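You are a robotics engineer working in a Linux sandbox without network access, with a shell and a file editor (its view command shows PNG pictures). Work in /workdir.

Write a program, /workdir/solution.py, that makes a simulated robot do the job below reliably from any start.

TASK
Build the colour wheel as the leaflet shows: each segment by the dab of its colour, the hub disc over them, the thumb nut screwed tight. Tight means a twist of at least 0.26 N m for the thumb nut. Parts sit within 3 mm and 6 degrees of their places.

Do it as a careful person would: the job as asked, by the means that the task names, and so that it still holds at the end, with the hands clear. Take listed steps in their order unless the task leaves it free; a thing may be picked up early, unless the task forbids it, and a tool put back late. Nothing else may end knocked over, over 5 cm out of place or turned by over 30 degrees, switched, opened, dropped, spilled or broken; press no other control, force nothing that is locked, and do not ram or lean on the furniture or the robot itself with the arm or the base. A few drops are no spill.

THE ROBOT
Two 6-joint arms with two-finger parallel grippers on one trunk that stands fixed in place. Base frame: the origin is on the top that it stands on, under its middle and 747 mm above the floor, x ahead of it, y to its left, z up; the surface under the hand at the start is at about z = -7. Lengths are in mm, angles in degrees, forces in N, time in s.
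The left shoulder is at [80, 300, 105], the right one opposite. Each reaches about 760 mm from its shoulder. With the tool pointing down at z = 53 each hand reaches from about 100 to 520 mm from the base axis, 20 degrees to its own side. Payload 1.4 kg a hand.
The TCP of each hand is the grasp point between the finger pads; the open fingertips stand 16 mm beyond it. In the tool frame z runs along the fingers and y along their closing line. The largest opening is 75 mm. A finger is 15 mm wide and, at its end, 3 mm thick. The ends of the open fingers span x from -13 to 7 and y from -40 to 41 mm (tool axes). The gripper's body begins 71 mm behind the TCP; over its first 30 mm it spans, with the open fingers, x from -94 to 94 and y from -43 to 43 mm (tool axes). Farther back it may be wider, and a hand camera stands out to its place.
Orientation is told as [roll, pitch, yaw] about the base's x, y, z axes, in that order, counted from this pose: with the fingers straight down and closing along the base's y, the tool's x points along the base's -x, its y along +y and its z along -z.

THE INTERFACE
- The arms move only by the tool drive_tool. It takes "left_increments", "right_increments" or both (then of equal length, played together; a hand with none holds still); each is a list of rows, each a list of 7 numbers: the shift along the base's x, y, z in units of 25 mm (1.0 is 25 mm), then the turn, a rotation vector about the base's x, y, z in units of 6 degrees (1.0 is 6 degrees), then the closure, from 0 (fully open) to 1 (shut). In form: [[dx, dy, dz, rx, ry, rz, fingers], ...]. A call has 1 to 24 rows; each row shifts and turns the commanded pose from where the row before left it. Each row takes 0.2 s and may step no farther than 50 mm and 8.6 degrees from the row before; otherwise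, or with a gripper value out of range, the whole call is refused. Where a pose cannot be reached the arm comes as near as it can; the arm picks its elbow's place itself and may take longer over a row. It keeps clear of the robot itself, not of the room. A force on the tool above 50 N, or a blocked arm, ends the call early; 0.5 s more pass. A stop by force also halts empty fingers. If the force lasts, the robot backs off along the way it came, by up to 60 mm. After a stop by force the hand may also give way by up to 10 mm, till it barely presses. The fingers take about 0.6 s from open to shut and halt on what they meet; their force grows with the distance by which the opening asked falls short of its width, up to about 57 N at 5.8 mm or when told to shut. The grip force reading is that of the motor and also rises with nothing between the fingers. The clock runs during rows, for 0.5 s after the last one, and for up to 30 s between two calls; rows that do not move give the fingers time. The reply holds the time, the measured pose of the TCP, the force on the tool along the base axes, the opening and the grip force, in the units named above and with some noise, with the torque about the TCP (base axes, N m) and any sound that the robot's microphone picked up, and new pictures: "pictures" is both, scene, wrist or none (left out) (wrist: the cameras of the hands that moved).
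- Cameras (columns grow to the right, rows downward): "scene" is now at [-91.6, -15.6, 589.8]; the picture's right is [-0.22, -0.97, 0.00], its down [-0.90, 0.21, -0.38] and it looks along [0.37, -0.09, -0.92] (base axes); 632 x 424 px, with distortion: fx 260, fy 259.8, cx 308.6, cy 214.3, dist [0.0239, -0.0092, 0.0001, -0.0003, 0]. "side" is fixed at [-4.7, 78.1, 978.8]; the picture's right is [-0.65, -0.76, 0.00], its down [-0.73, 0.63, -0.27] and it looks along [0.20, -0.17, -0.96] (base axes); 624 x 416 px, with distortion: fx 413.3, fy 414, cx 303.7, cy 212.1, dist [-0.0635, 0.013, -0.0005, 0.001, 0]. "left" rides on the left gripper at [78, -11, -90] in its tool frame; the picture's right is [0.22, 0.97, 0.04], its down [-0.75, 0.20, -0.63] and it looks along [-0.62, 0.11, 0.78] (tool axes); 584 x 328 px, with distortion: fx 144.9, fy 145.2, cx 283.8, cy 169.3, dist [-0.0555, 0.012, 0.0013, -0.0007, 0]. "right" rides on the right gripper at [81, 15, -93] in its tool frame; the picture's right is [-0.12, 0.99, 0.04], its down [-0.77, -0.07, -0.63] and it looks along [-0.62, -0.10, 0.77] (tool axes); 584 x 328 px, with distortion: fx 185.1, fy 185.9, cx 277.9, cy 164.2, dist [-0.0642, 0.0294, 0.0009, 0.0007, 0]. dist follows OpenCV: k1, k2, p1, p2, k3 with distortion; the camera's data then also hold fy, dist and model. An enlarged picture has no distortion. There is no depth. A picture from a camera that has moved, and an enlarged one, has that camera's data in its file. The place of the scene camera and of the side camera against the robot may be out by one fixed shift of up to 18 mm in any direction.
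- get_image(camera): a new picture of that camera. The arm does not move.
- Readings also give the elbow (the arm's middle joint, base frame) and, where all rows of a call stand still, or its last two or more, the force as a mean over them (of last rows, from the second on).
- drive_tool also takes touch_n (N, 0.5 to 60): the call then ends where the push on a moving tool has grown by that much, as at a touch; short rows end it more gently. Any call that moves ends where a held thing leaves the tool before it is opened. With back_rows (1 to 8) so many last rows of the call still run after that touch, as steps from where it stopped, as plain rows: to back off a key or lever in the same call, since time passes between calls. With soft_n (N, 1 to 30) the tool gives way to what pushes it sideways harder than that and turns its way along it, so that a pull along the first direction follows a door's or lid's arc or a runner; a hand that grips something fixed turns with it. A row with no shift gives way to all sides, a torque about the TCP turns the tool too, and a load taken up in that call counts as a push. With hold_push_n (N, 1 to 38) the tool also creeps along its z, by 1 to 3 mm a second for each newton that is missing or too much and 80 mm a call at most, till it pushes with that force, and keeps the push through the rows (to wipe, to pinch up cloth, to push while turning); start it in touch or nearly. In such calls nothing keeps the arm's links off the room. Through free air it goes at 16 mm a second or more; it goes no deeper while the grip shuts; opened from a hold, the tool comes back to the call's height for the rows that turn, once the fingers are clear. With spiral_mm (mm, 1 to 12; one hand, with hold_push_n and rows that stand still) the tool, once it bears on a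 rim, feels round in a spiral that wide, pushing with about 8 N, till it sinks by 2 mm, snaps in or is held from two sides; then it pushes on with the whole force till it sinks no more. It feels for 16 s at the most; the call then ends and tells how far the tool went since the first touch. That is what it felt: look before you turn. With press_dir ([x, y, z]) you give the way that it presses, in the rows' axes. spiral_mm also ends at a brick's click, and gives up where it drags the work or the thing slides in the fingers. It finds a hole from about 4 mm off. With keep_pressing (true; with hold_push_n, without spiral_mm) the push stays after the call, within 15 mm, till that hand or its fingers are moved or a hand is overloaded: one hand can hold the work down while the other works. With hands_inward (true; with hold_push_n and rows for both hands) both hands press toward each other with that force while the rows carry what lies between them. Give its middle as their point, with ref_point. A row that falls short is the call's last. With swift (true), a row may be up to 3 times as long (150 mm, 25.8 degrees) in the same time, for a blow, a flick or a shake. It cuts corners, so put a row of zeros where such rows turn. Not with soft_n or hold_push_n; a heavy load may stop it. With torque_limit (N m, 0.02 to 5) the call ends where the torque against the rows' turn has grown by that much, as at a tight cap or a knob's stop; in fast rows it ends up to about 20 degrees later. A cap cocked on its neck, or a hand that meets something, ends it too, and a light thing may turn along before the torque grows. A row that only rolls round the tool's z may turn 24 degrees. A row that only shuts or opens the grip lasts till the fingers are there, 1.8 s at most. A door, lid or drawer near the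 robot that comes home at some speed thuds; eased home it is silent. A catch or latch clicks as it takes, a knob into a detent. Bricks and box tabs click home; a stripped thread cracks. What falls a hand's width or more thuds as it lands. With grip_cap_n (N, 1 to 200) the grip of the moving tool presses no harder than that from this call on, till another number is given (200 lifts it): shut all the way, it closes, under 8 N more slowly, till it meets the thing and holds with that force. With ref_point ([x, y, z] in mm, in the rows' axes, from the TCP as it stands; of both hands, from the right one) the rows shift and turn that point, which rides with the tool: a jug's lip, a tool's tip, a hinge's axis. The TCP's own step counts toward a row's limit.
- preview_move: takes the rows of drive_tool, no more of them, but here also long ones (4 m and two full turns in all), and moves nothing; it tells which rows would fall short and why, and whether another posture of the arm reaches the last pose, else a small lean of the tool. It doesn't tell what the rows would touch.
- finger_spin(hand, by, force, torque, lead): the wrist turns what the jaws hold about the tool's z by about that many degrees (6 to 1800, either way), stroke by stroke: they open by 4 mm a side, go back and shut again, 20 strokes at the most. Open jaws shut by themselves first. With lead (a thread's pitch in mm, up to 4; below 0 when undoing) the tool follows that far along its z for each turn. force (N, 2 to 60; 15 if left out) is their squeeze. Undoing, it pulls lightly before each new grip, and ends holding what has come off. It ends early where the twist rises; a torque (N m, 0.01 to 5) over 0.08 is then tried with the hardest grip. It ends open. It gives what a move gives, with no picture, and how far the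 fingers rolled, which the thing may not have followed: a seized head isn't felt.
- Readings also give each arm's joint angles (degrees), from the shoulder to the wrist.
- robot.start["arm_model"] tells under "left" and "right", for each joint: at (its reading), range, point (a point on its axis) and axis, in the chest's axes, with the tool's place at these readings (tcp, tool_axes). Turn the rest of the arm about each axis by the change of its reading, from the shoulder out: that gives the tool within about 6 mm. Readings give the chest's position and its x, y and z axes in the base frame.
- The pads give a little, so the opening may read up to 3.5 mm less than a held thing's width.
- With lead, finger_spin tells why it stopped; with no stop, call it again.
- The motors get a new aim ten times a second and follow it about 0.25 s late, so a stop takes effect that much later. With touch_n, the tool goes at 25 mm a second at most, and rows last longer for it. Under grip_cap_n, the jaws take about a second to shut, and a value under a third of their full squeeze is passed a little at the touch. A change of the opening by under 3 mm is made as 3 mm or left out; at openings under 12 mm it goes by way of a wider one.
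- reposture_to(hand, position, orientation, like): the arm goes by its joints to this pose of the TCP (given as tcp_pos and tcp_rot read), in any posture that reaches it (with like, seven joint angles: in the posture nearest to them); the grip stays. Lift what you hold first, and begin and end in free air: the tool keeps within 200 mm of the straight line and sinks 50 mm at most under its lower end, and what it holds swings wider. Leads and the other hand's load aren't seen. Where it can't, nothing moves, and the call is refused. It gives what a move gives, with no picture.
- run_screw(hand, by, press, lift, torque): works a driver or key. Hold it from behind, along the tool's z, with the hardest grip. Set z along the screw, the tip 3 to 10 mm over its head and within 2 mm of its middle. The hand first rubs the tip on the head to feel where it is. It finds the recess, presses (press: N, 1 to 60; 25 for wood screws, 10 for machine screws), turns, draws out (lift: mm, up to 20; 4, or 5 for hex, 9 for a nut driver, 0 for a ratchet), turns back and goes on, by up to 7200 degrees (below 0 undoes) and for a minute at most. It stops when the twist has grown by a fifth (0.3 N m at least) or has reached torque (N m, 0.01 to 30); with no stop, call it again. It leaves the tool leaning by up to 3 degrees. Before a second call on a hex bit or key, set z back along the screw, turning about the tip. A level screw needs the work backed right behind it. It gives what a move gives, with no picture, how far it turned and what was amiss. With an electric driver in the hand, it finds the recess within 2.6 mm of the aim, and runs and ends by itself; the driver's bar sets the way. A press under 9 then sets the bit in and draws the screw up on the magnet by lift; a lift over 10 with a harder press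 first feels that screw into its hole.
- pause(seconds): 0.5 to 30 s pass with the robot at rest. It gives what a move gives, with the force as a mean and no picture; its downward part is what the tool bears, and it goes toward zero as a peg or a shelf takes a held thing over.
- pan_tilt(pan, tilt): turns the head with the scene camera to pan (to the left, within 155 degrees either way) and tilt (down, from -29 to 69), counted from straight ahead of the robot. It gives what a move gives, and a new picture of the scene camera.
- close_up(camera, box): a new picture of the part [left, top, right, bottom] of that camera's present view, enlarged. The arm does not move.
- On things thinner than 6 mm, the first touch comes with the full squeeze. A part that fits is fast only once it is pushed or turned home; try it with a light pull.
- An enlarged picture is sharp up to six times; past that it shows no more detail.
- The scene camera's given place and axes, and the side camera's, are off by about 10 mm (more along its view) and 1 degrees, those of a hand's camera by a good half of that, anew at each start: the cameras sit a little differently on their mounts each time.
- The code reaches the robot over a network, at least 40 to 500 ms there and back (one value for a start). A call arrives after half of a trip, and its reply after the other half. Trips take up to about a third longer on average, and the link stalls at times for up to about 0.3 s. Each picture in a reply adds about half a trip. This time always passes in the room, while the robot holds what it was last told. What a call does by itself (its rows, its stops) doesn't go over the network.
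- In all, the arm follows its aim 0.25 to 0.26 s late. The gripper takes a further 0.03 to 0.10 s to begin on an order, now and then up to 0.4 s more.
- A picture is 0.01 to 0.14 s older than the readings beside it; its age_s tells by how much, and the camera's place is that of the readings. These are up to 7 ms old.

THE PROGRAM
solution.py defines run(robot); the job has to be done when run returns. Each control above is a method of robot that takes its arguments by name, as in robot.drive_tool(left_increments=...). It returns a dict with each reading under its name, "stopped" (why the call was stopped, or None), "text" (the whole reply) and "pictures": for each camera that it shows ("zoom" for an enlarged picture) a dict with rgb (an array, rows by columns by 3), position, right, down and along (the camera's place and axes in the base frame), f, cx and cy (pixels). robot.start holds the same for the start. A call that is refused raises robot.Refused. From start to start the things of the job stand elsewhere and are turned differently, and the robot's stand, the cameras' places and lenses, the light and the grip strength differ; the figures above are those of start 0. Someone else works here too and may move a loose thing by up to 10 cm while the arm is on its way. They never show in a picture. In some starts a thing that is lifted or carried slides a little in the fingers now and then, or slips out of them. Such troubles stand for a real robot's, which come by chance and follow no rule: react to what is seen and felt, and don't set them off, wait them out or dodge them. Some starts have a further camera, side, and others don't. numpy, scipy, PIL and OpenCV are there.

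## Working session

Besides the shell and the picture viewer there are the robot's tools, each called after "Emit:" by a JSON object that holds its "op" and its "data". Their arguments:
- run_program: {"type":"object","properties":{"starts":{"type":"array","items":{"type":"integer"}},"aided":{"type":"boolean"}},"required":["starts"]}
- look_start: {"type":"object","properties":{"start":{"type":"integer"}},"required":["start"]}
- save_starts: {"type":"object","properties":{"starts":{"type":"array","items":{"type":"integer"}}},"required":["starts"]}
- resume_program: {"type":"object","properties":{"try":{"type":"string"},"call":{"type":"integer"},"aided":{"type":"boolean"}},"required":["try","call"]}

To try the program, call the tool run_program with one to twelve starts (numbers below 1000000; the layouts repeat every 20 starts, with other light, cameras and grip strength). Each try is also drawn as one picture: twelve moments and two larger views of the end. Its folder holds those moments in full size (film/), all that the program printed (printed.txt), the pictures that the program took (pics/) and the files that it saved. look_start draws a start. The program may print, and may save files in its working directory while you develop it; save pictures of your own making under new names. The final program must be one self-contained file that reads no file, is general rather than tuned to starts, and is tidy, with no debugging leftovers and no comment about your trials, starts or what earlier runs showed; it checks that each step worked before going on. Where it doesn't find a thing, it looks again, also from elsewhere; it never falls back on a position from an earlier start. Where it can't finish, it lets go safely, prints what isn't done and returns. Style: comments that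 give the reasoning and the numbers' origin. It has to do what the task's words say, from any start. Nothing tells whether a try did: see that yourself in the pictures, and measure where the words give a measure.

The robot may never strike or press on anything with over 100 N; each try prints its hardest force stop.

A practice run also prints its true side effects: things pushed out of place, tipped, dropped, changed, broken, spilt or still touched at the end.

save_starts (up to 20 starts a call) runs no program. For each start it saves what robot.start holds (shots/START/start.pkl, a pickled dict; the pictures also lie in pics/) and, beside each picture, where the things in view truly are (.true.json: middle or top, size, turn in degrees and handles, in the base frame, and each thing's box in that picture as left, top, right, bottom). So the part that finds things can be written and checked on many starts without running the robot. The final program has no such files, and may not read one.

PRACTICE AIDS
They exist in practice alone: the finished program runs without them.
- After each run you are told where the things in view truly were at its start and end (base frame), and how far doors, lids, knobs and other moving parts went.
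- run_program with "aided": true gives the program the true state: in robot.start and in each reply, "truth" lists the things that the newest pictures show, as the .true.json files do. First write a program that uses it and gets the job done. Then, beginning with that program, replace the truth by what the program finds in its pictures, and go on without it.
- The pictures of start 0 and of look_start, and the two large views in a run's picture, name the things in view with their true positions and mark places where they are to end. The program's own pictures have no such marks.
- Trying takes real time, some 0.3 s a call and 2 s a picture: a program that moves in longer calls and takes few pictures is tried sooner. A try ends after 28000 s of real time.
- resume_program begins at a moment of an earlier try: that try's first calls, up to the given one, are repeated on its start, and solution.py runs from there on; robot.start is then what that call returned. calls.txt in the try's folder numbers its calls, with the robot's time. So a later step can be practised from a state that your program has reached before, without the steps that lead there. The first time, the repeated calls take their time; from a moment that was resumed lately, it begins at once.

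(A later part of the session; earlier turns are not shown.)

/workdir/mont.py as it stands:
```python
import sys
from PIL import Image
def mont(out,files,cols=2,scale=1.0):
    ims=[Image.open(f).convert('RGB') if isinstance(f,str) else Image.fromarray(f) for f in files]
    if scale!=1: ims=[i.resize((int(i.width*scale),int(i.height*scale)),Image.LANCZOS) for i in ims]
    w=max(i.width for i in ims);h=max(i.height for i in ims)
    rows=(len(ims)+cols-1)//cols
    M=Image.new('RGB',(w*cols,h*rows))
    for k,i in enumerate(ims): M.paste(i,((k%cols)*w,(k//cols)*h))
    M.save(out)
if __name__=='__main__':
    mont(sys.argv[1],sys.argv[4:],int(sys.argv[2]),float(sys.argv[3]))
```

```bash
cd /workdir; head -62 runs/005_start0/printed.txt | cut -c1-420 | sed 's/None \[\]//; s/ left//'
cat > v2.py <<'E'
import pickle,numpy as np
from mont import mont
st,L=pickle.load(open('runs/005_start0/log.pkl','rb'))
Z=[l for l in L if 'zoom' in l['r']['pictures']]
print([(l['tag'],l['r']['pictures']['zoom']['rgb'].shape[:2]) for l in Z])
ims=[l['r']['pictures']['zoom']['rgb'] for l in Z]
mont('/tmp/a.png',ims[:15],3)
mont('/tmp/b.png',ims[15:],3)
E
python3 v2.py
```

```text
left hand would fall short: row 15, 17, 19, 21, 23 (row 15: joint 4 at its end (1 is at the shoulder); short by 6.0 mm and 0.0 degrees; no clear posture reaches the last pose from here; it does with the tool turned by [11.0, -11.0, 0.0] degrees about the base axes)
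 [300. 200. 110.] err [-1.7 -0.1 -0.4] [-0.2, 0.6, -0.2] [1.4, 0.2, 0.5] [19.4, 6.6, 0.0, 101.3, 72.7, 89.6, 19.2] 
view [238. -54.  95.] err [-0.3 -0.7  1.5] [-0.2, -0.4, -59.8] [-1.0, 2.1, -0.1] [63.0, 39.6, 0.0, 57.7, 82.3, 89.9, 3.2] 
view [288. -34.  90.] err [-1.8  1.5 -2.5] [0.6, 0.4, -0.5] [-0.3, -0.3, 0.4] [51.0, 37.2, 0.0, 63.8, 79.7, 90.1, 50.5] 
view [198. -54.  90.] err [-0.9  2.1 -2.5] [-0.4, 0.3, -119.8] [-0.2, -0.9, -0.1] [73.5, 31.1, 0.0, 73.4, 76.0, 89.9, -46.2] 
view [228.  16.  90.] err [-1.4  1.9 -1.4] [0.2, 0.6, -60.3] [0.7, -0.7, -0.2] [59.7, 22.9, 0.0, 85.3, 72.4, 90.2, -0.7] 
view [188. -54.  90.] err [-1.5  2.1 -1.6] [-0.6, 0.0, -169.8] [0.3, -1.1, -0.4] [77.0, 22.3, 0.0, 86.2, 72.1, 90.1, -92.8] 
 [238. -44.  90.] err [-1.1  0.4  1.6] [0.0, -0.3, -60.4] [-1.3, 1.4, 0.2] [62.5, 36.6, 0.0, 63.7, 79.4, 90.0, 2.1] 
zero [238. -44.  90.] err [-1.1  0.4  1.6] [0.0, -0.3, -60.4] [-0.8, 0.9, 0.1] [62.5, 36.6, 0.0, 63.7, 79.4, 90.0, 2.1] 
zero [238. -44.  90.] err [-1.1  0.4  1.6] [0.0, -0.3, -60.4] [-1.2, 1.1, 0.2] [62.5, 36.6, 0.0, 63.7, 79.4, 90.0, 2.1] 
zero [238. -44.  90.] err [-1.1  0.4  1.6] [0.0, -0.3, -60.4] [-0.3, 0.4, 0.4] [62.5, 36.6, 0.0, 63.7, 79.4, 90.0, 2.1] 
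step [238.5 -44.   90. ] err [-0.5  0.2  1.4] [0.0, -0.2, -60.3] [-0.7, 1.5, -0.6] [62.4, 36.9, 0.0, 63.3, 79.6, 90.0, 2.1] 
step [239. -44.  90.] err [-0.9  0.   1.3] [0.0, -0.3, -60.3] [-0.1, -0.2, -0.9] [62.4, 36.9, 0.0, 63.3, 79.6, 90.0, 2.1] 
step [239.5 -44.   90. ] err [-1.4  0.1  1.4] [0.0, -0.2, -60.3] [-1.0, 0.0, -0.7] [62.4, 36.9, 0.0, 63.3, 79.6, 90.0, 2.1] 
step [240. -44.  90.] err [-1.4  0.7  1.8] [0.0, -0.1, -60.2] [-1.4, 3.5, -0.8] [62.3, 36.9, 0.0, 63.2, 79.8, 90.0, 2.1] 
step [240.5 -44.   90. ] err [-1.6  0.7  1.9] [0.0, -0.2, -60.2] [-0.5, 0.9, -1.4] [62.2, 36.9, 0.0, 63.2, 79.7, 90.0, 2.0] 
step [241. -44.  90.] err [-1.5  1.1  1.3] [0.0, -0.1, -60.1] [-1.0, 1.2, -0.3] [62.1, 37.0, 0.0, 63.2, 79.7, 90.0, 2.0] 
step [240.5 -44.   90. ] err [-1.2  0.7  1.8] [0.0, -0.2, -60.2] [0.1, 1.0, -1.2] [62.2, 37.0, 0.0, 63.1, 79.8, 90.0, 2.0] 
step [240. -44.  90.] err [-0.7  0.6  1.8] [0.0, -0.2, -60.2] [0.3, 0.8, 0.4] [62.2, 37.0, 0.0, 63.1, 79.8, 90.0, 2.0] 
step [239.5 -44.   90. ] err [-0.5  0.2  1.7] [0.0, -0.2, -60.2] [-0.7, 0.5, 0.6] [62.3, 37.0, 0.0, 63.0, 79.7, 90.0, 2.1] 
step [239. -44.  90.] err [-0.1  0.2  1.6] [0.0, -0.2, -60.2] [-1.0, 1.4, 0.4] [62.3, 37.0, 0.0, 63.0, 79.7, 90.0, 2.0] 
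step [238.5 -44.   90. ] err [-0.8 -0.2  1.7] [0.0, -0.1, -60.3] [-0.6, 3.5, -0.5] [62.4, 37.0, 0.0, 63.0, 79.8, 90.0, 2.1] 
step [238. -44.  90.] err [0.7 0.1 1.6] [0.0, -0.2, -60.3] [0.0, 0.4, -0.8] [62.3, 37.0, 0.0, 63.0, 79.8, 90.0, 2.1] 
step [238.  -43.5  90. ] err [-0.4  0.8  0.3] [0.0, 0.2, -60.3] [0.5, -1.4, 0.3] [62.3, 37.0, 0.0, 63.5, 79.7, 90.0, 2.1] 
step [238. -43.  90.] err [-0.4  0.4  0.2] [0.0, 0.2, -60.3] [0.5, -0.5, -0.8] [62.3, 37.0, 0.0, 63.5, 79.8, 90.0, 2.1] 
step [238.  -42.5  90. ] err [-0.4  1.4 -1.9] [0.1, 0.3, -60.2] [2.7, -5.6, 0.6] [62.3, 36.7, 0.0, 64.4, 79.2, 90.1, 2.1] 
step [238. -42.  90.] err [-1.1  1.6 -2.2] [0.0, 0.6, -60.3] [0.4, -1.0, 0.3] [62.3, 36.8, 0.0, 64.4, 79.4, 90.0, 2.1] 
step [238.  -41.5  90. ] err [-0.8  1.4 -2.3] [0.0, 0.6, -60.2] [0.6, -1.3, 0.1] [62.3, 36.7, 0.0, 64.5, 79.3, 90.0, 2.1] 
step [238. -41.  90.] err [-1.6  1.4 -2.1] [0.0, 0.6, -60.2] [0.8, -0.9, 0.6] [62.3, 36.5, 0.0, 64.9, 79.2, 90.0, 2.1] 
step [238.  -41.5  90. ] err [-1.7  2.1 -2.2] [0.0, 0.6, -60.2] [0.6, -0.1, -0.1] [62.3, 36.6, 0.0, 64.9, 79.2, 90.0, 2.1] 
step [238. -42.  90.] err [-1.7  2.5 -2.2] [0.0, 0.6, -60.2] [-0.2, -1.3, -0.2] [62.3, 36.5, 0.0, 64.9, 79.2, 90.0, 2.1] 
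step [238.  -42.5  90. ] err [-1.9  2.7 -2. ] [0.0, 0.6, -60.3] [0.2, -0.5, -0.8] [62.3, 36.6, 0.0, 64.8, 79.2, 90.0, 2.1] 
step [238. -43.  90.] err [-1.9  3.2 -2. ] [0.0, 0.6, -60.3] [-0.2, 0.1, -0.4] [62.3, 36.5, 0.0, 64.8, 79.2, 90.0, 2.1] 
step [238.  -43.5  90. ] err [-0.5  2.1 -0.5] [0.0, 0.1, -60.2] [-2.8, 4.2, -1.4] [62.3, 36.6, 0.0, 64.2, 79.3, 90.0, 2.1] 
step [238. -44.  90.] err [-0.9  1.9 -0.3] [0.0, 0.0, -60.3] [-0.8, 1.9, -0.8] [62.4, 36.6, 0.0, 64.2, 79.2, 90.0, 2.1] 
step [238.  -44.   90.5] err [-0.5  1.6  0.5] [0.0, -0.1, -60.3] [-0.5, 1.2, -0.2] [62.4, 36.6, 0.0, 63.9, 79.4, 90.0, 2.1] 
step [238. -44.  91.] err [-0.2  1.6  0. ] [0.0, -0.2, -60.3] [-1.3, 1.1, -1.1] [62.3, 36.6, 0.0, 64.0, 79.3, 90.0, 2.1] 
step [238.  -44.   91.5] err [0.  0.4 1.3] [0.0, -0.4, -60.3] [-0.4, 1.1, -0.7] [62.4, 36.7, 0.0, 63.3, 79.6, 90.0, 2.1] 
step [238. -44.  92.] err [0.1 0.4 0.8] [0.0, -0.4, -60.3] [0.2, 1.1, -0.3] [62.4, 36.7, 0.0, 63.3, 79.6, 90.0, 2.1] 
step [238.  -44.   92.5] err [-0.1  0.3  1.1] [0.0, -0.4, -60.3] [-0.7, 0.5, 0.5] [62.4, 36.7, 0.0, 63.1, 79.8, 90.0, 2.1] 
step [238. -44.  93.] err [-0.1  0.7  0.8] [0.0, -0.4, -60.3] [0.0, 0.6, -0.5] [62.3, 36.7, 0.0, 63.1, 79.9, 90.0, 2.1] 
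step [238.  -44.   92.5] err [-0.2  0.5  1.2] [0.0, -0.4, -60.3] [0.1, -0.1, -0.7] [62.4, 36.7, 0.0, 63.1, 79.9, 90.0, 2.1] 
step [238. -44.  92.] err [-0.2  0.5  1.7] [0.0, -0.4, -60.3] [0.4, 1.1, 0.3] [62.4, 36.7, 0.0, 63.1, 79.9, 90.0, 2.1] 
step [238.  -44.   91.5] err [-0.2  0.3  2.1] [0.0, -0.4, -60.3] [0.2, -0.8, 0.8] [62.4, 36.7, 0.0, 63.1, 79.8, 90.0, 2.1] 
step [238. -44.  91.] err [-0.2  0.3  2.6] [0.0, -0.4, -60.3] [0.4, -0.1, 0.8] [62.4, 36.7, 0.0, 63.1, 79.8, 90.0, 2.1] 
step [238.  -44.   90.5] err [-0.4  0.7  2.6] [0.0, -0.3, -60.3] [-0.8, 0.3, 0.0] [62.4, 36.7, 0.0, 63.2, 79.8, 90.0, 2.1] 
step [238. -44.  90.] err [-0.7  1.4  1.9] [0.0, 0.0, -60.3] [0.1, -0.5, 0.3] [62.4, 36.7, 0.0, 63.6, 79.7, 90.0, 2.1] 
dither [238.1 -44.1  90.6] err [-0.9  1.2  1. ] [0.0, -0.1, -60.2] [0.3, -0.5, -0.5] [62.4, 36.7, 0.0, 63.6, 79.6, 90.0, 2.2] 
dither [238.2 -44.7  91. ] err [-0.8  1.   1.5] [0.0, -0.2, -60.2] [0.1, 0.4, 1.9] [62.4, 36.8, 0.0, 63.2, 79.8, 90.0, 2.2] 
dither [239.5 -43.7  90.3] err [-0.9  0.8  0.9] [0.0, -0.1, -60.1] [-0.5, 0.7, 0.7] [62.3, 36.9, 0.0, 63.4, 79.6, 90.0, 2.1] 
dither [238.3 -44.3  90.3] err [-0.4  1.6  0.2] [0.0, 0.1, -60.1] [-0.1, 0.6, 1.0] [62.3, 36.9, 0.0, 63.5, 79.6, 90.0, 2.2] 
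dither [235.9 -44.6  89.1] err [-1.   1.9 -2. ] [0.0, 0.4, -60.2] [1.2, -0.3, 0.6] [62.7, 37.0, 0.0, 64.3, 79.2, 90.0, 2.5] 
dither [235.2 -45.1  88.8] err [-0.5  1.9 -1.4] [0.0, 0.3, -60.2] [-0.2, 0.0, 0.1] [62.7, 36.9, 0.0, 64.2, 79.2, 90.0, 2.6] 
dither [235.6 -44.1  88.6] err [-1.2  1.7 -2.2] [0.0, 0.5, -60.2] [0.7, -0.6, -0.4] [62.7, 36.9, 0.0, 64.6, 79.0, 90.0, 2.5] 
dither [237.  -44.7  89. ] err [-1.3  1.4 -0.1] [0.0, 0.2, -60.2] [0.4, -0.9, 0.1] [62.6, 36.9, 0.0, 64.0, 79.4, 90.0, 2.4] 
dither [237.9 -44.6  88.3] err [-1.3  1.   1. ] [0.0, 0.0, -60.2] [0.0, 0.2, -0.2] [62.5, 36.9, 0.0, 63.8, 79.3, 90.0, 2.4] 
dither [237.  -45.1  88.5] err [-0.3  1.1  1.3] [0.0, -0.1, -60.2] [1.0, 0.1, -0.3] [62.5, 36.9, 0.0, 63.7, 79.4, 90.0, 2.4] 
green segment [192. 118.  80.] err [-1.9  2.5  2.6] [0.0, 0.5, -69.9] [0.1, -1.1, 0.3] [56.8, -0.4, 0.0, 114.8, 66.0, 90.1, -13.1] 
green segment [192. 118.  80.] err [0.1 0.6 1.3] [0.0, 0.1, 29.6] [0.5, 0.3, 0.9] [43.0, -7.5, 0.0, 121.6, 66.0, 89.9, 72.7] 
yellow segment [295. 146.  80.] err [-0.7  1.4  1. ] [0.2, -0.2, -70.0] [-2.0, 1.2, 0.4] [37.9, 10.1, 0.0, 103.6, 66.1, 90.1, -32.1] 
yellow segment [295. 146.  80.] err [-2.3  2.4  0.7] [0.3, 0.2, 29.7] [-0.2, 0.8, 0.0] [25.6, 7.4, 0.0, 106.9, 66.1, 90.1, 55.3] 
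hub disc [332. 210.  80.] err [-2.2  1.   0.4] [-0.3, 0.3, -69.9] [1.2, -0.9, -0.1] [24.6, 10.2, 0.0, 103.7, 66.5, 90.0, -45.3] 
[('frame', (327, 584)), ('hub', (327, 584)), ('frame', (327, 584)), ('hub', (327, 584)), ('frame', (327, 584)), ('hub', (327, 584)), ('frame', (327, 584)), ('hub', (327, 584)), ('frame', (327, 584)), ('hub', (327, 584)), ('green segment', (327, 584)), ('green segment', (327, 584)), ('yellow segment', (327, 584)), ('yellow segment', (327, 584)), ('hub disc', (327, 584)), ('hub disc', (327, 584)), ('fing', (327, 584)), ('fing', (327, 584)), ('fing', (327, 584)), ('fing', (327, 584)), ('fing', (327, 584)), ('thumb nut', (327, 584)), ('orange segment', (327, 584)), ('thumb nut', (327, 584)), ('hub', (327, 584)), ('frame', (327, 584))]
```

View /tmp/a.png

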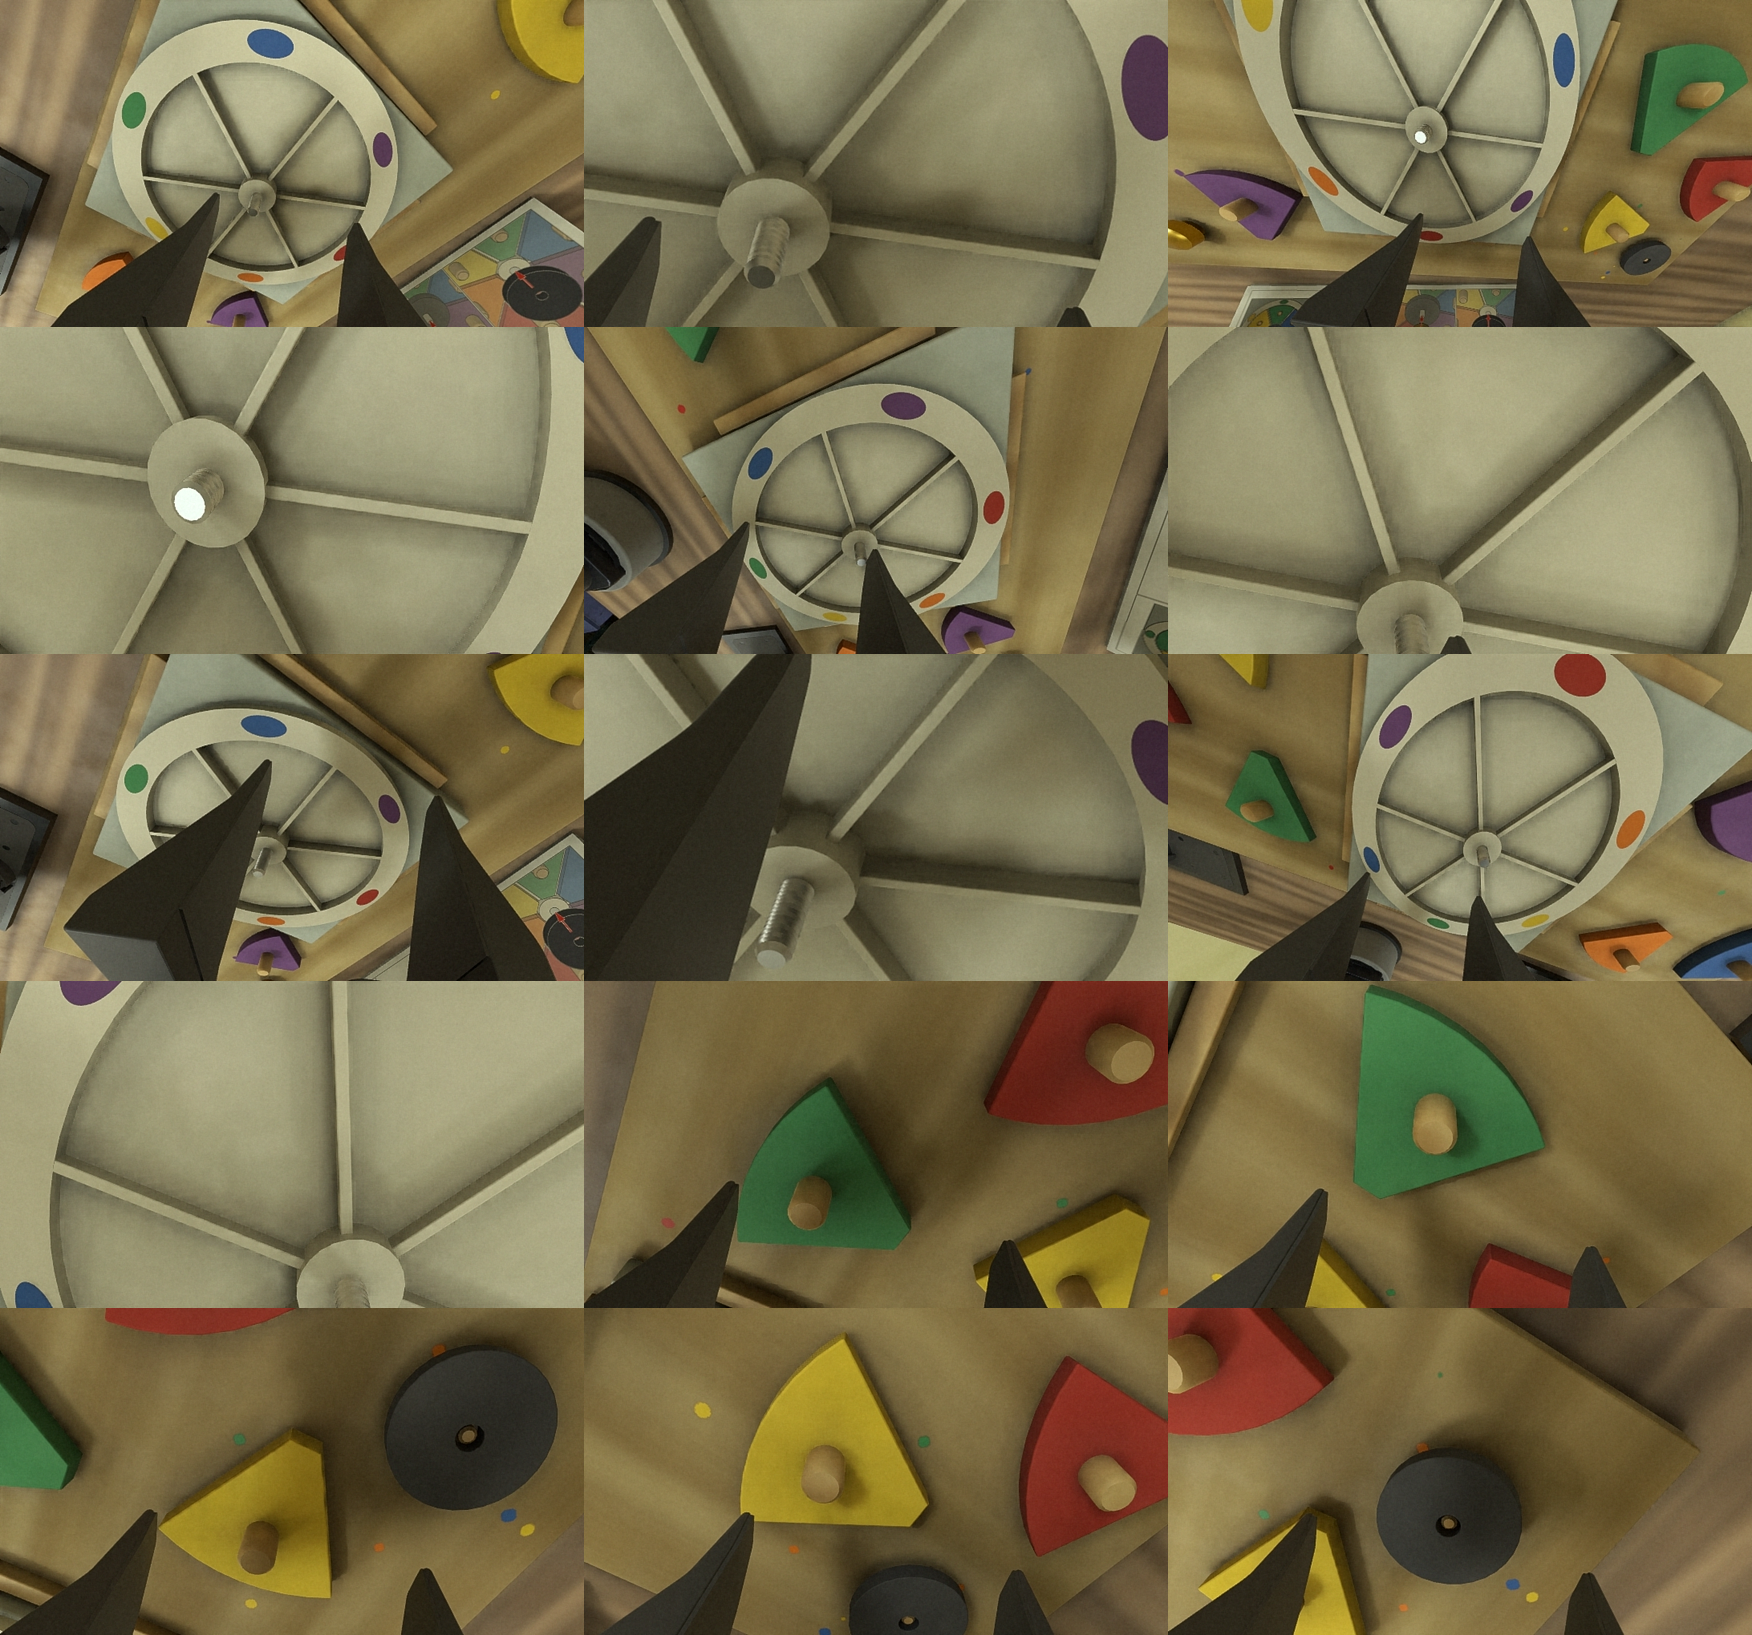

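View /tmp/b.png

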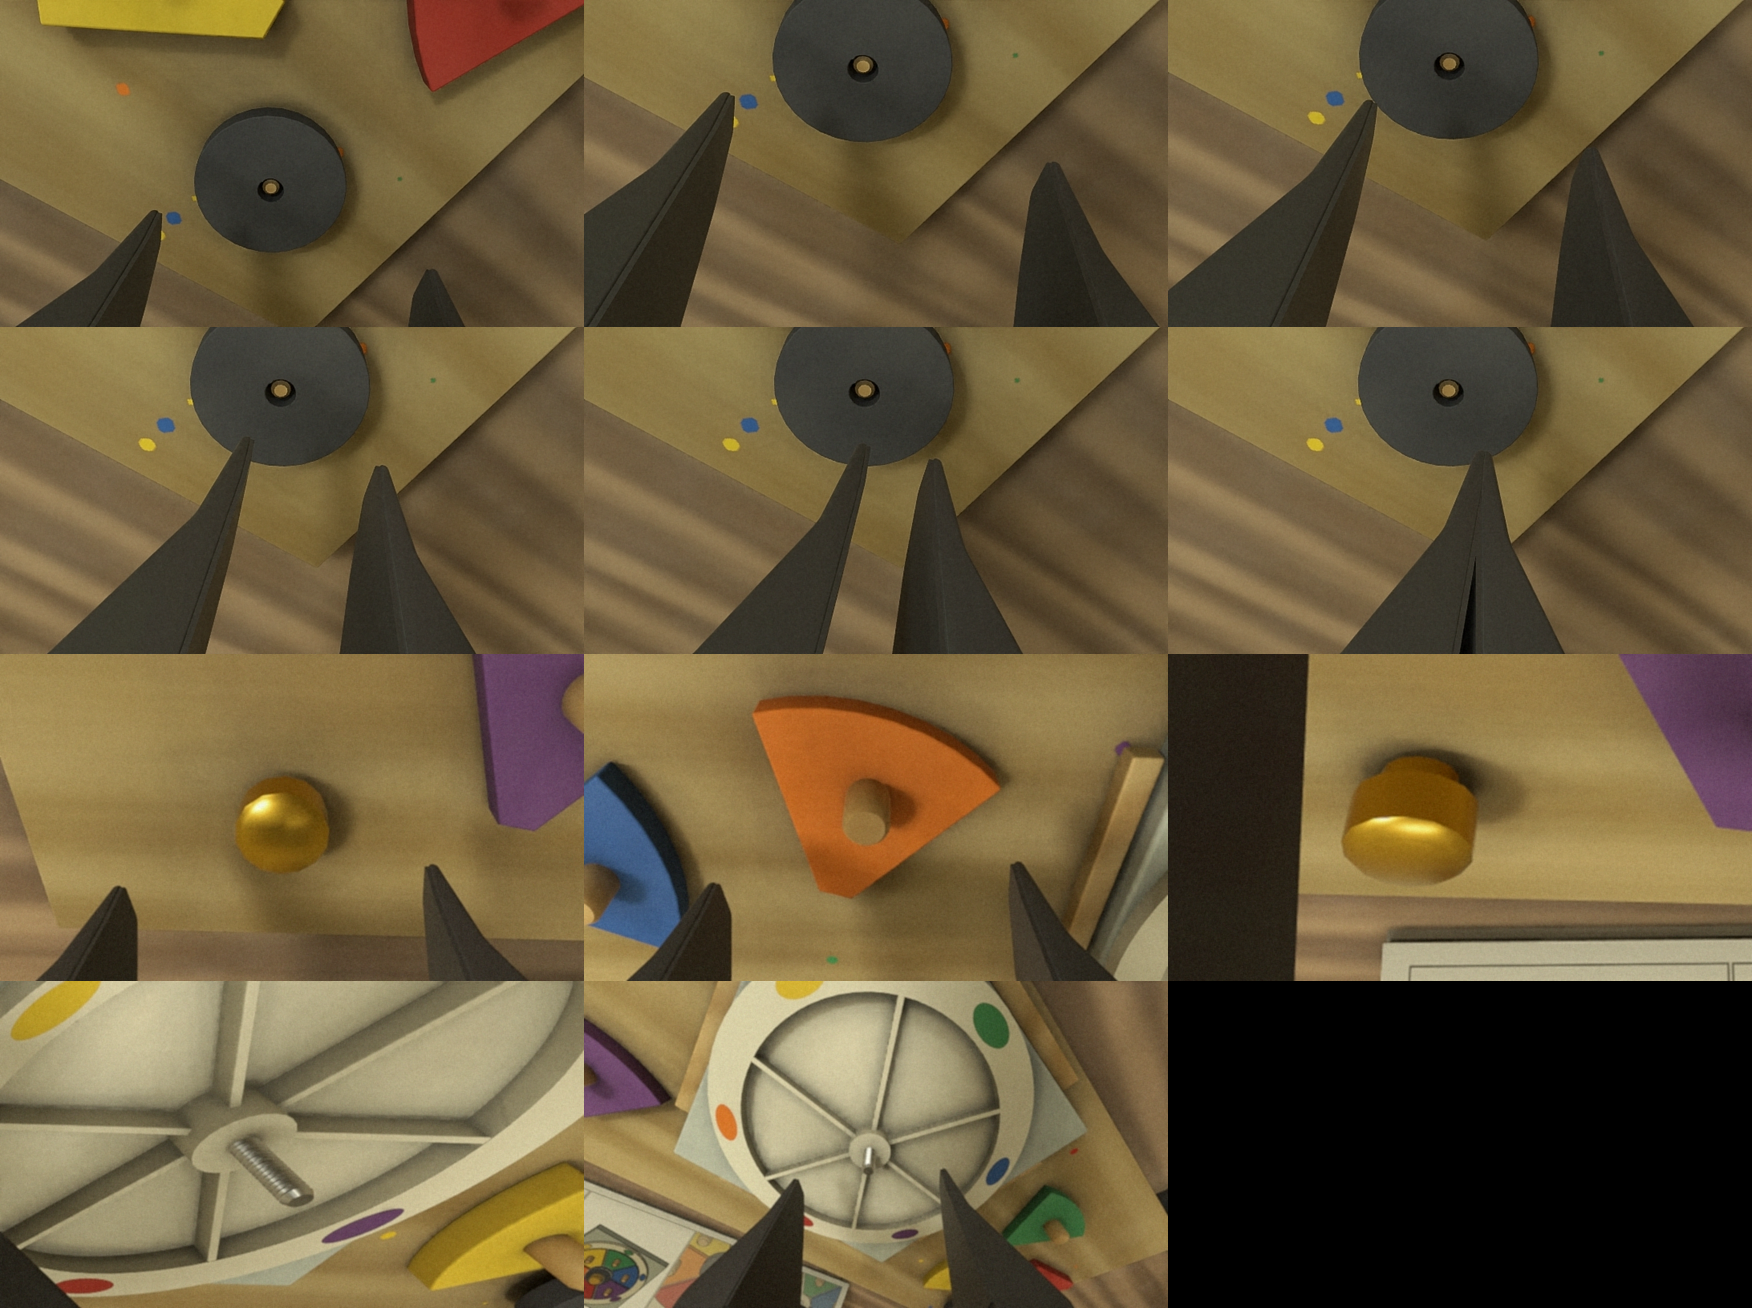

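```bash
cd /workdir; cat > geo.py <<'E'
import pickle,numpy as np,cv2
from scipy.spatial.transform import Rotation as Rot
from scipy.optimize import least_squares
from scipy.ndimage import map_coordinates
from mont import mont
def pose(rv,t):
    T=np.eye(4);T[:3,:3]=Rot.from_rotvec(rv).as_matrix();T[:3,3]=t;return T
def camT(c):
    T=np.eye(4);T[:3,:3]=Rot.from_matrix(np.array([c['right'],c['down'],c['along']]).T).as_matrix();T[:3,3]=c['position'];return T
def proj(c,T,P):
    q=P@T[:3,:3].T+T[:3,3]
    return np.c_[c['cx']+c['f']*q[:,0]/q[:,2],c['cy']+c.get('fy',c['f'])*q[:,1]/q[:,2]]
def circ(r,z,n=60,c=(0,0),a0=0,a1=360):
    a=np.radians(np.linspace(a0,a1,n,endpoint=False)+(a1-a0)/n/2)
    return np.c_[c[0]+r*np.cos(a),c[1]+r*np.sin(a),a*0+z],np.c_[-np.sin(a),np.cos(a),a*0]
def line(A,B,n=10):
    A=np.array(A,float);B=np.array(B,float);s=(np.arange(n)[:,None]+.5)/n
    return A+(B-A)*s,np.tile((B-A)/np.linalg.norm(B-A),(n,1))
def rz(a): return Rot.from_euler('z',a,degrees=True).as_matrix()
def search(im,uv,nrm,rng,thr=2):
    s=np.arange(-rng-1,rng+1.01,.5)
    pts=uv[:,None]+nrm[:,None]*s[None,:,None]
    prof=np.stack([map_coordinates(im[...,k],[pts[...,1],pts[...,0]],order=1,mode='nearest') for k in range(3)],-1)
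    g=np.linalg.norm(prof[:,2:]-prof[:,:-2],axis=2);ss=s[1:-1]
    i=np.argmax(g[:,1:-1],1)+1;k=np.arange(len(i))
    a,b,c=g[k,i-1],g[k,i],g[k,i+1]
    ok=(b>=a)&(b>=c)&(b>thr)
    off=ss[i]+.25*(a-c)/np.minimum(a-2*b+c,-1e-6)*ok
    h,w=im.shape[:2];ok&=(uv[:,0]>3)&(uv[:,1]>3)&(uv[:,0]<w-4)&(uv[:,1]<h-4)
    return uv+nrm*off[:,None],ok
def multifit(views,Ts,model,par,free,ranges,verbose=True):
    ims=[cv2.GaussianBlur(c['rgb'].astype(np.float32),(0,0),.7) for c in views]
    for it,rng in enumerate(ranges):
        obs=[]
        for c,T,im in zip(views,Ts,ims):
            eye=np.linalg.inv(T)[:3,3]
            P,D,V=model(par,eye);uv=proj(c,T,P);d=proj(c,T,P+.01*D)-uv;n=np.c_[d[:,1],-d[:,0]];n/=np.linalg.norm(n,axis=1)[:,None]
            m,ok=search(im,uv,n,rng);ok&=V;obs.append((m,n,ok,eye))
        fr=free
        def res(x):
            p=dict(par);p.update({k:par[k]+v for k,v in zip(fr,x)});out=[x[:len(fr)]*.2]
            for j,(c,T,(m,n,ok,eye)) in enumerate(zip(views,Ts,obs)):
                y=x[len(fr)+6*j:][:6];P=model(p,eye)[0]
                out.append(((proj(c,T@pose(y[:3]/100,y[3:]),P[ok])-m[ok])*n[ok]).sum(1));out.append(y*.1)
            return np.concatenate(out)
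        r=least_squares(res,np.zeros(len(fr)+6*len(views)),loss='cauchy',f_scale=max(.3,rng/5),max_nfev=12)
        par=dict(par);par.update({k:par[k]+v for k,v in zip(fr,r.x)})
        Ts=[T@pose(r.x[len(fr)+6*j:][:3]/100,r.x[len(fr)+6*j:][3:6]) for j,T in enumerate(Ts)]
    if verbose: print(np.median(abs(r.fun)),{k:round(float(v),2) for k,v in par.items()})
    return par,Ts
def draw(c,T,P,k=2):
    im=cv2.resize(c['rgb'],None,fx=k,fy=k,interpolation=cv2.INTER_CUBIC)
    for u in (proj(c,T,P)+.5)*k-.5: cv2.circle(im,tuple(np.round(u*16).astype(int).tolist()),14,(255,0,255),-1,cv2.LINE_AA,4)
    return im
E
cat > g1.py <<'E'
from geo import *
st,L=pickle.load(open('runs/005_start0/log.pkl','rb'))
Z=[l for l in L if 'zoom' in l['r']['pictures']];V=[l['r']['pictures']['zoom'] for l in Z]
ang=dict(r=0,o=-60,y=-120,g=180,b=120,p=60)
pts={0:dict(b=(270,43),g=(134,110),p=(383,149),o=(250,277),y=(157,229)),2:dict(b=(396,60),p=(354,201),r=(262,236),o=(154,181)),
4:dict(p=(319,78),r=(410,180),o=(348,273),y=(250,290),g=(174,241),b=(176,136)),6:dict(b=(263,72),g=(136,124),p=(389,154),r=(367,243),o=(271,266)),
8:dict(r=(412,20),p=(227,72),o=(463,175),y=(367,267),g=(270,269),b=(203,205)),25:dict(g=(407,45),o=(142,141),b=(414,190),p=(322,253))}
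views=[];Ts=[]
for i,d in pts.items():
    c=V[i];K=np.array([[c['f'],0,c['cx']],[0,c['f'],c['cy']],[0,0,1]])
    P=np.array([rz(ang[k])@[88,0,0] for k in d]);ok,rv,t=cv2.solvePnP(P,np.array(list(d.values()),float),K,None,flags=cv2.SOLVEPNP_SQPNP)
    views.append(c);Ts.append(pose(rv.ravel(),t.ravel()))
def dabs(p,eye):
    C=[]
    a=np.linspace(0,2*np.pi,24,endpoint=False)
    for k in range(6):
        C.append((np.c_[p['rd']+p['db']*np.cos(a),p['da']*np.sin(a),0*a+p.get('dz',0)]@rz(60*k).T,np.c_[-p['db']*np.sin(a),p['da']*np.cos(a),0*a]@rz(60*k).T))
    P=np.vstack([c[0] for c in C]);return P,np.vstack([c[1] for c in C]),np.ones(len(P),bool)
par,Ts=multifit(views,Ts,dabs,dict(rd=88,da=11,db=6),['da','db'],[6,4,2,2])
pickle.dump((list(pts),Ts,par),open('/tmp/g1.pkl','wb'))
out=[]
for c,T in zip(views,Ts):
    W=camT(c)@T;print(np.round(W[:3,3],1),np.round(Rot.from_matrix(W[:3,:3]).as_rotvec(degrees=True),1))
    g=np.mgrid[-110:110:1/3,-110:110:1/3];P=np.c_[g[0].ravel(),g[1].ravel(),0*g[0].ravel()]
    uv=proj(c,T,P).reshape(660,660,2).astype(np.float32);out.append(cv2.remap(c['rgb'],uv[...,0],uv[...,1],cv2.INTER_CUBIC))
mont('/tmp/a.png',[out[0],out[4]],2)
E
python3 g1.py
```

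```text
0.09032425177552125 {'rd': 88.0, 'da': 11.82, 'db': 5.9}
[231.8 -82.9  44.2] [-5.1 -1.6  4.4]
[239.4 -75.4  43.2] [-4.5 -2.6  4.6]
[222.3 -84.6  47.2] [-5.7 -0.9  4.3]
[234.4 -81.   49. ] [-4.9 -2.1  4.5]
[218.2 -82.1  50.3] [-6.  -0.6  4.3]
[240.  -58.5  43. ] [-1.1 -0.1  1.6]
```

View /tmp/a.png

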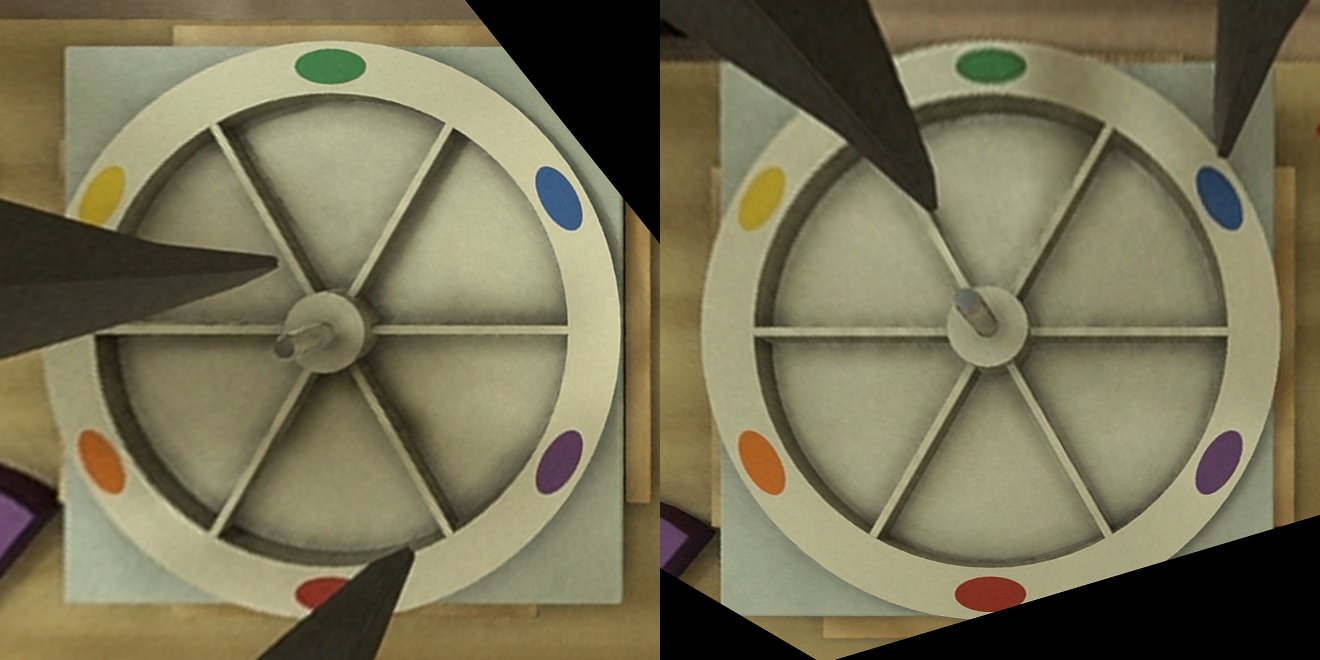

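```bash
cd /workdir; cat > g2.py <<'E'
from geo import *
st,L=pickle.load(open('runs/005_start0/log.pkl','rb'))
Z=[l for l in L if 'zoom' in l['r']['pictures']];V=[l['r']['pictures']['zoom'] for l in Z]
idx,Ts,par=pickle.load(open('/tmp/g1.pkl','rb'))
views=[V[i] for i in idx]
def model(p,eye):
    C=[]
    def add(c,v=None): C.append((c[0],c[1],np.ones(len(c[0]),bool) if v is None else v&np.ones(len(c[0]),bool)))
    a=np.linspace(0,2*np.pi,24,endpoint=False)
    for k in range(6):
        add((np.c_[p['rd']+p['db']*np.cos(a),p['da']*np.sin(a),0*a+p['dz']]@rz(60*k).T,np.c_[-p['db']*np.sin(a),p['da']*np.cos(a),0*a]@rz(60*k).T))
        R=rz(60*k+30)
        for s in (-1,1):
            c=line(R@[18,s*p['rw']/2,p['rz']],R@[72,s*p['rw']/2,p['rz']]);add(c)
            c=line(R@[22,s*p['rw']/2,p['fz']],R@[68,s*p['rw']/2,p['fz']]);add(c,(R.T@eye)[1]*s>40)
    add(circ(p['ri'],0));add(circ(p['ro'],0))
    c=circ(p['ri'],p['fz']);add(c,((eye-c[0])[:,:2]*c[0][:,:2]).sum(1)<-50*79)
    add(circ(p['br'],p['bz'],30))
    add(circ(p['sr'],p['sz'],12))
    for k in range(4):
        R=rz(90*k);add(line(R@[p['h'],60,p['hz']],R@[p['h'],95,p['hz']],6));add(line(R@[p['h'],-60,p['hz']],R@[p['h'],-95,p['hz']],6))
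    return [np.concatenate([c[i] for c in C]) for i in range(3)]
par.update(dz=0.1,rw=3,rz=-1,fz=-7,ri=79,ro=96.5,br=12.8,bz=1.5,sr=2.6,sz=22,h=99,hz=-8)
par,Ts=multifit(views,Ts,model,par,[k for k in par if k!='h'],[3,3,2,2,1.5,1])
pickle.dump((idx,Ts,par),open('/tmp/g2.pkl','wb'))
for c,T in zip(views,Ts):
    W=camT(c)@T;print(np.round(W[:3,3],1),np.round(Rot.from_matrix(W[:3,:3]).as_rotvec(degrees=True),1))
def dr(c,T,k):
    P,D,v=model(par,np.linalg.inv(T)[:3,3]);return draw(c,T,P[v],k)
mont('/tmp/a.png',[dr(views[0],Ts[0],1.5),dr(V[1],Ts[0],1.5),dr(V[7],Ts[3],1.5),dr(views[4],Ts[4],1.5)],2)
E
python3 g2.py
```

```text
0.10764372275865458 {'rd': 88.69, 'da': 11.92, 'db': 5.94, 'dz': 0.32, 'rw': 2.83, 'rz': -0.49, 'fz': -7.84, 'ri': 79.76, 'ro': 97.48, 'br': 13.18, 'bz': 4.22, 'sr': 2.86, 'sz': 24.75, 'h': 99.0, 'hz': -8.47}
[232.1 -83.7  42.8] [-5.1 -1.6  4.4]
[239.5 -75.7  41.9] [-4.5 -2.6  4.5]
[222.2 -85.5  45.8] [-5.8 -0.9  4.3]
[234.8 -82.3  47.6] [-4.9 -2.1  4.5]
[217.9 -82.6  48.9] [-6.  -0.5  4.3]
[240.5 -58.2  41.5] [-1.  -0.2  1.6]
```

View /tmp/a.png

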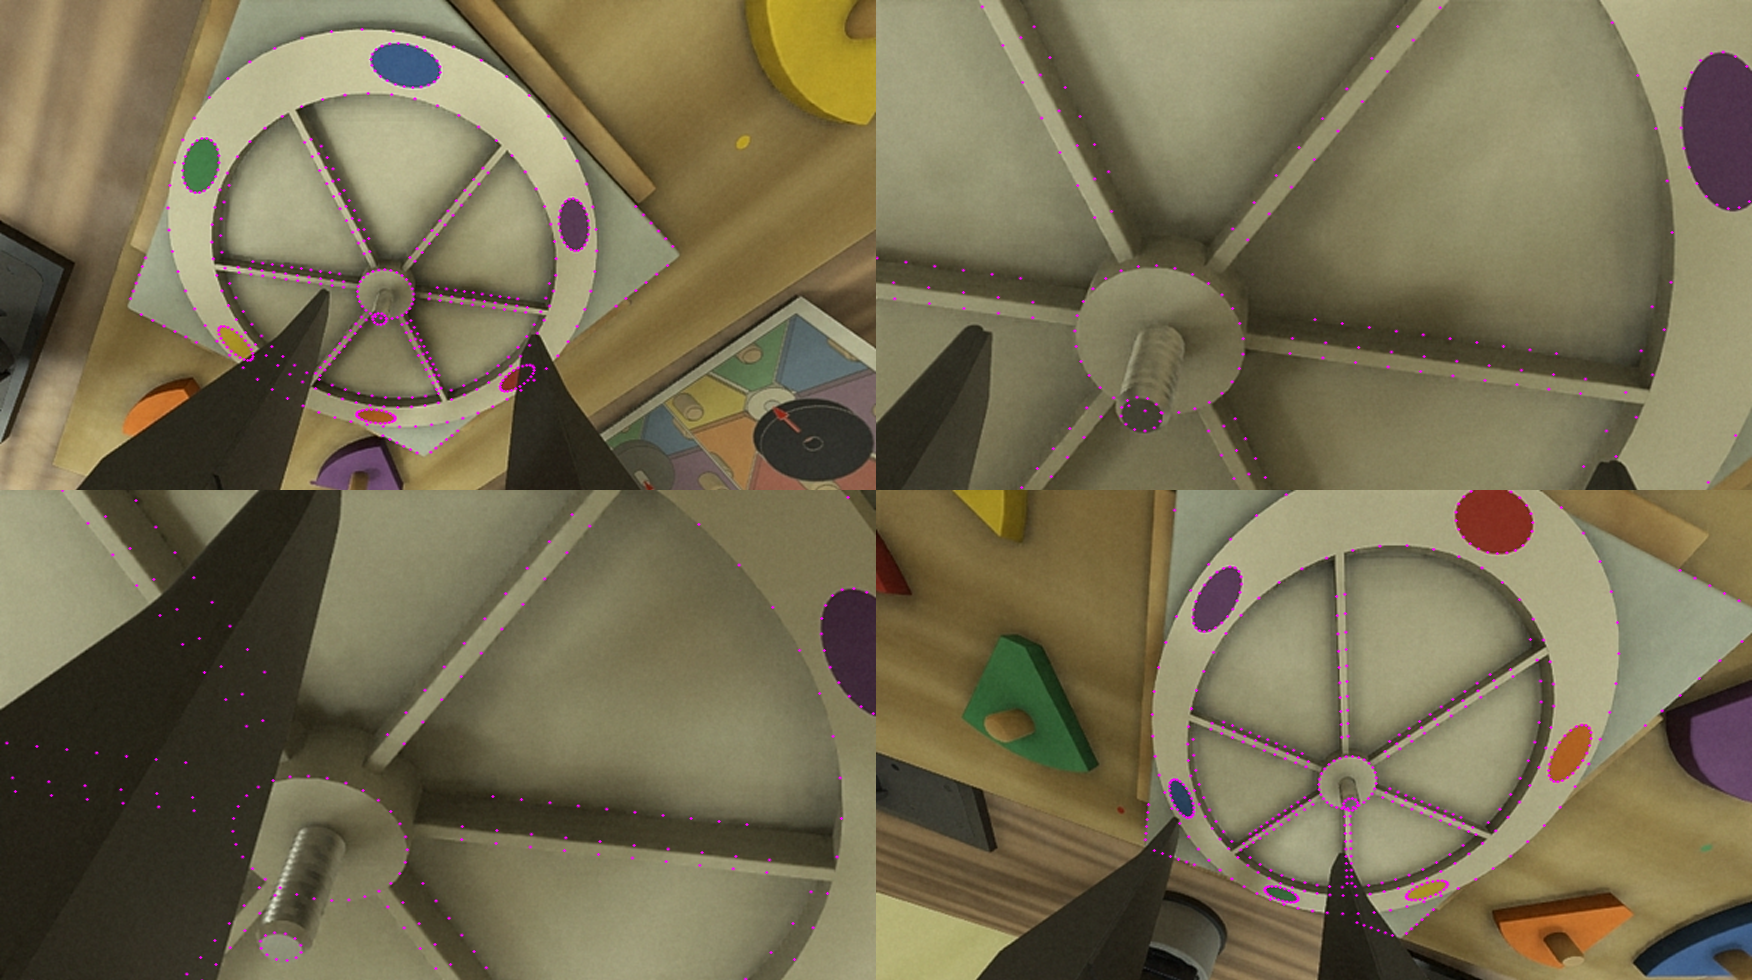

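```bash
cd /workdir; cat > g3.py <<'E'
from geo import *
import json
from PIL import Image
st,L=pickle.load(open('runs/005_start0/log.pkl','rb'))
Z=[l for l in L if 'zoom' in l['r']['pictures']];V=[l['r']['pictures']['zoom'] for l in Z]
def outline(p):
    g=p['g'];R=p['R'];x0=p['x0'];s,c=.5,np.sqrt(.75)
    t=np.sqrt(R*R-g*g);A=np.array([t*c+g*s,t*s-g*c,0]);t0=(x0-g*s)/c;B=np.array([x0,t0*s-g*c,0]);return A,B
def seg(p,eye):
    A,B=outline(p);m=np.array([1,-1,1]);a=np.degrees(np.arctan2(A[1],A[0]))
    cs=[line(B*m,A*m,16),circ(p['R'],0,20,a0=-a,a1=a),line(A,B,16),line(B,B*m,4)]
    P=np.vstack([c[0] for c in cs]);D=np.vstack([c[1] for c in cs]);N=np.c_[D[:,1],-D[:,0],D[:,2]]
    front=((eye-P)*N).sum(1)
    C=[(P+[0,0,p['t']],D,(front<0)|(front>20)),(P,D,front>0)]
    k=circ(p['kr2'],p['kz'],20,(p['kx'],0));C.append((*k,np.ones(20,bool)))
    d=eye[:2]-[p['kx'],0];b=np.arctan2(d[1],d[0]);e=np.arccos(min(1,p['kr']/np.linalg.norm(d)))
    for sg in (-1,1):
        x,y=p['kx']+p['kr']*np.cos(b+sg*e),p['kr']*np.sin(b+sg*e)
        C.append((*line([x,y,p['t']+1],[x,y,p['kz']-2],5),np.ones(5,bool)))
    return [np.concatenate([c[i] for c in C]) for i in range(3)]
par=dict(g=2.5,R=79.5,x0=14.3,t=11,kx=50,kr=7,kr2=6,kz=29.3)
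if __name__=='__main__':
    A,B=outline(par);m=np.array([1,-1,1]);up=np.array([0,0,11])
    P=np.array([A,B,B*m,A*m])+up
    clicks={10:[(154,260),(310,268),(324,253),(247,110)],11:[(200,10),(186,200),(213,217),(376,167)],12:[(330,290),(322,153),(292,136),(160,222)],13:[(157,215),(327,218),(343,202),(261,35)],22:[(169,59),(236,237),(268,245),(416,136)]}
    views=[];Ts=[]
    for i,u in clicks.items():
        c=V[i];K=np.array([[c['f'],0,c['cx']],[0,c['f'],c['cy']],[0,0,1]]);best=None
        for uu in (u,u[::-1]):
            n,rv,t,e=cv2.solvePnPGeneric(P,np.array(uu,float),K,None,flags=cv2.SOLVEPNP_IPPE)
            for r,tt in zip(rv,t):
                T=pose(r.ravel(),tt.ravel());z=(camT(c)@T)[2,2]
                if best is None or z>best[0]:best=(z,T)
        views.append(c);Ts.append(best[1])
    par,Ts=multifit(views,Ts,seg,par,[k for k in par if k!='R'],[5,4,3,2,1.5,1])
    print(outline(par))
    for c,T in zip(views,Ts):
        W=camT(c)@T;print(np.round((W@[47,0,0,1])[:3],1),np.round(np.degrees(W[:2,2]),1),np.degrees(np.arctan2(W[1,0],W[0,0])))
    def dr(c,T,k):
        P,D,v=seg(par,np.linalg.inv(T)[:3,3]);return draw(c,T,P[v],k)[:,200:700]
    mont('/tmp/a.png',[dr(c,T,1.5) for c,T in zip(views,Ts)],3)
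    pickle.dump(par,open('/tmp/g3.pkl','wb'))
E
python3 g3.py
```

```text
0.17406992888301542 {'g': 1.83, 'R': 79.5, 'x0': 13.89, 't': 11.28, 'kx': 48.81, 'kr': 6.1, 'kr2': 5.25, 'kz': 35.65}
(array([69.74794067, 38.15068509,  0.        ]), array([13.88935013,  5.90071281,  0.        ]))
[190.3  87.2  13.5] [-3.3  3.5] -179.0687798903208
[197.  102.3  14.3] [-3.5  2.7] -178.81286125082073
[299.2 120.8  11.7] [-4.   1.3] -81.38754790278882
[305.  137.1  12.7] [-0.1  3.3] -80.35289681470724
[ 206.  -251.6   13.2] [0.6 1.5] 166.22917347150255
```

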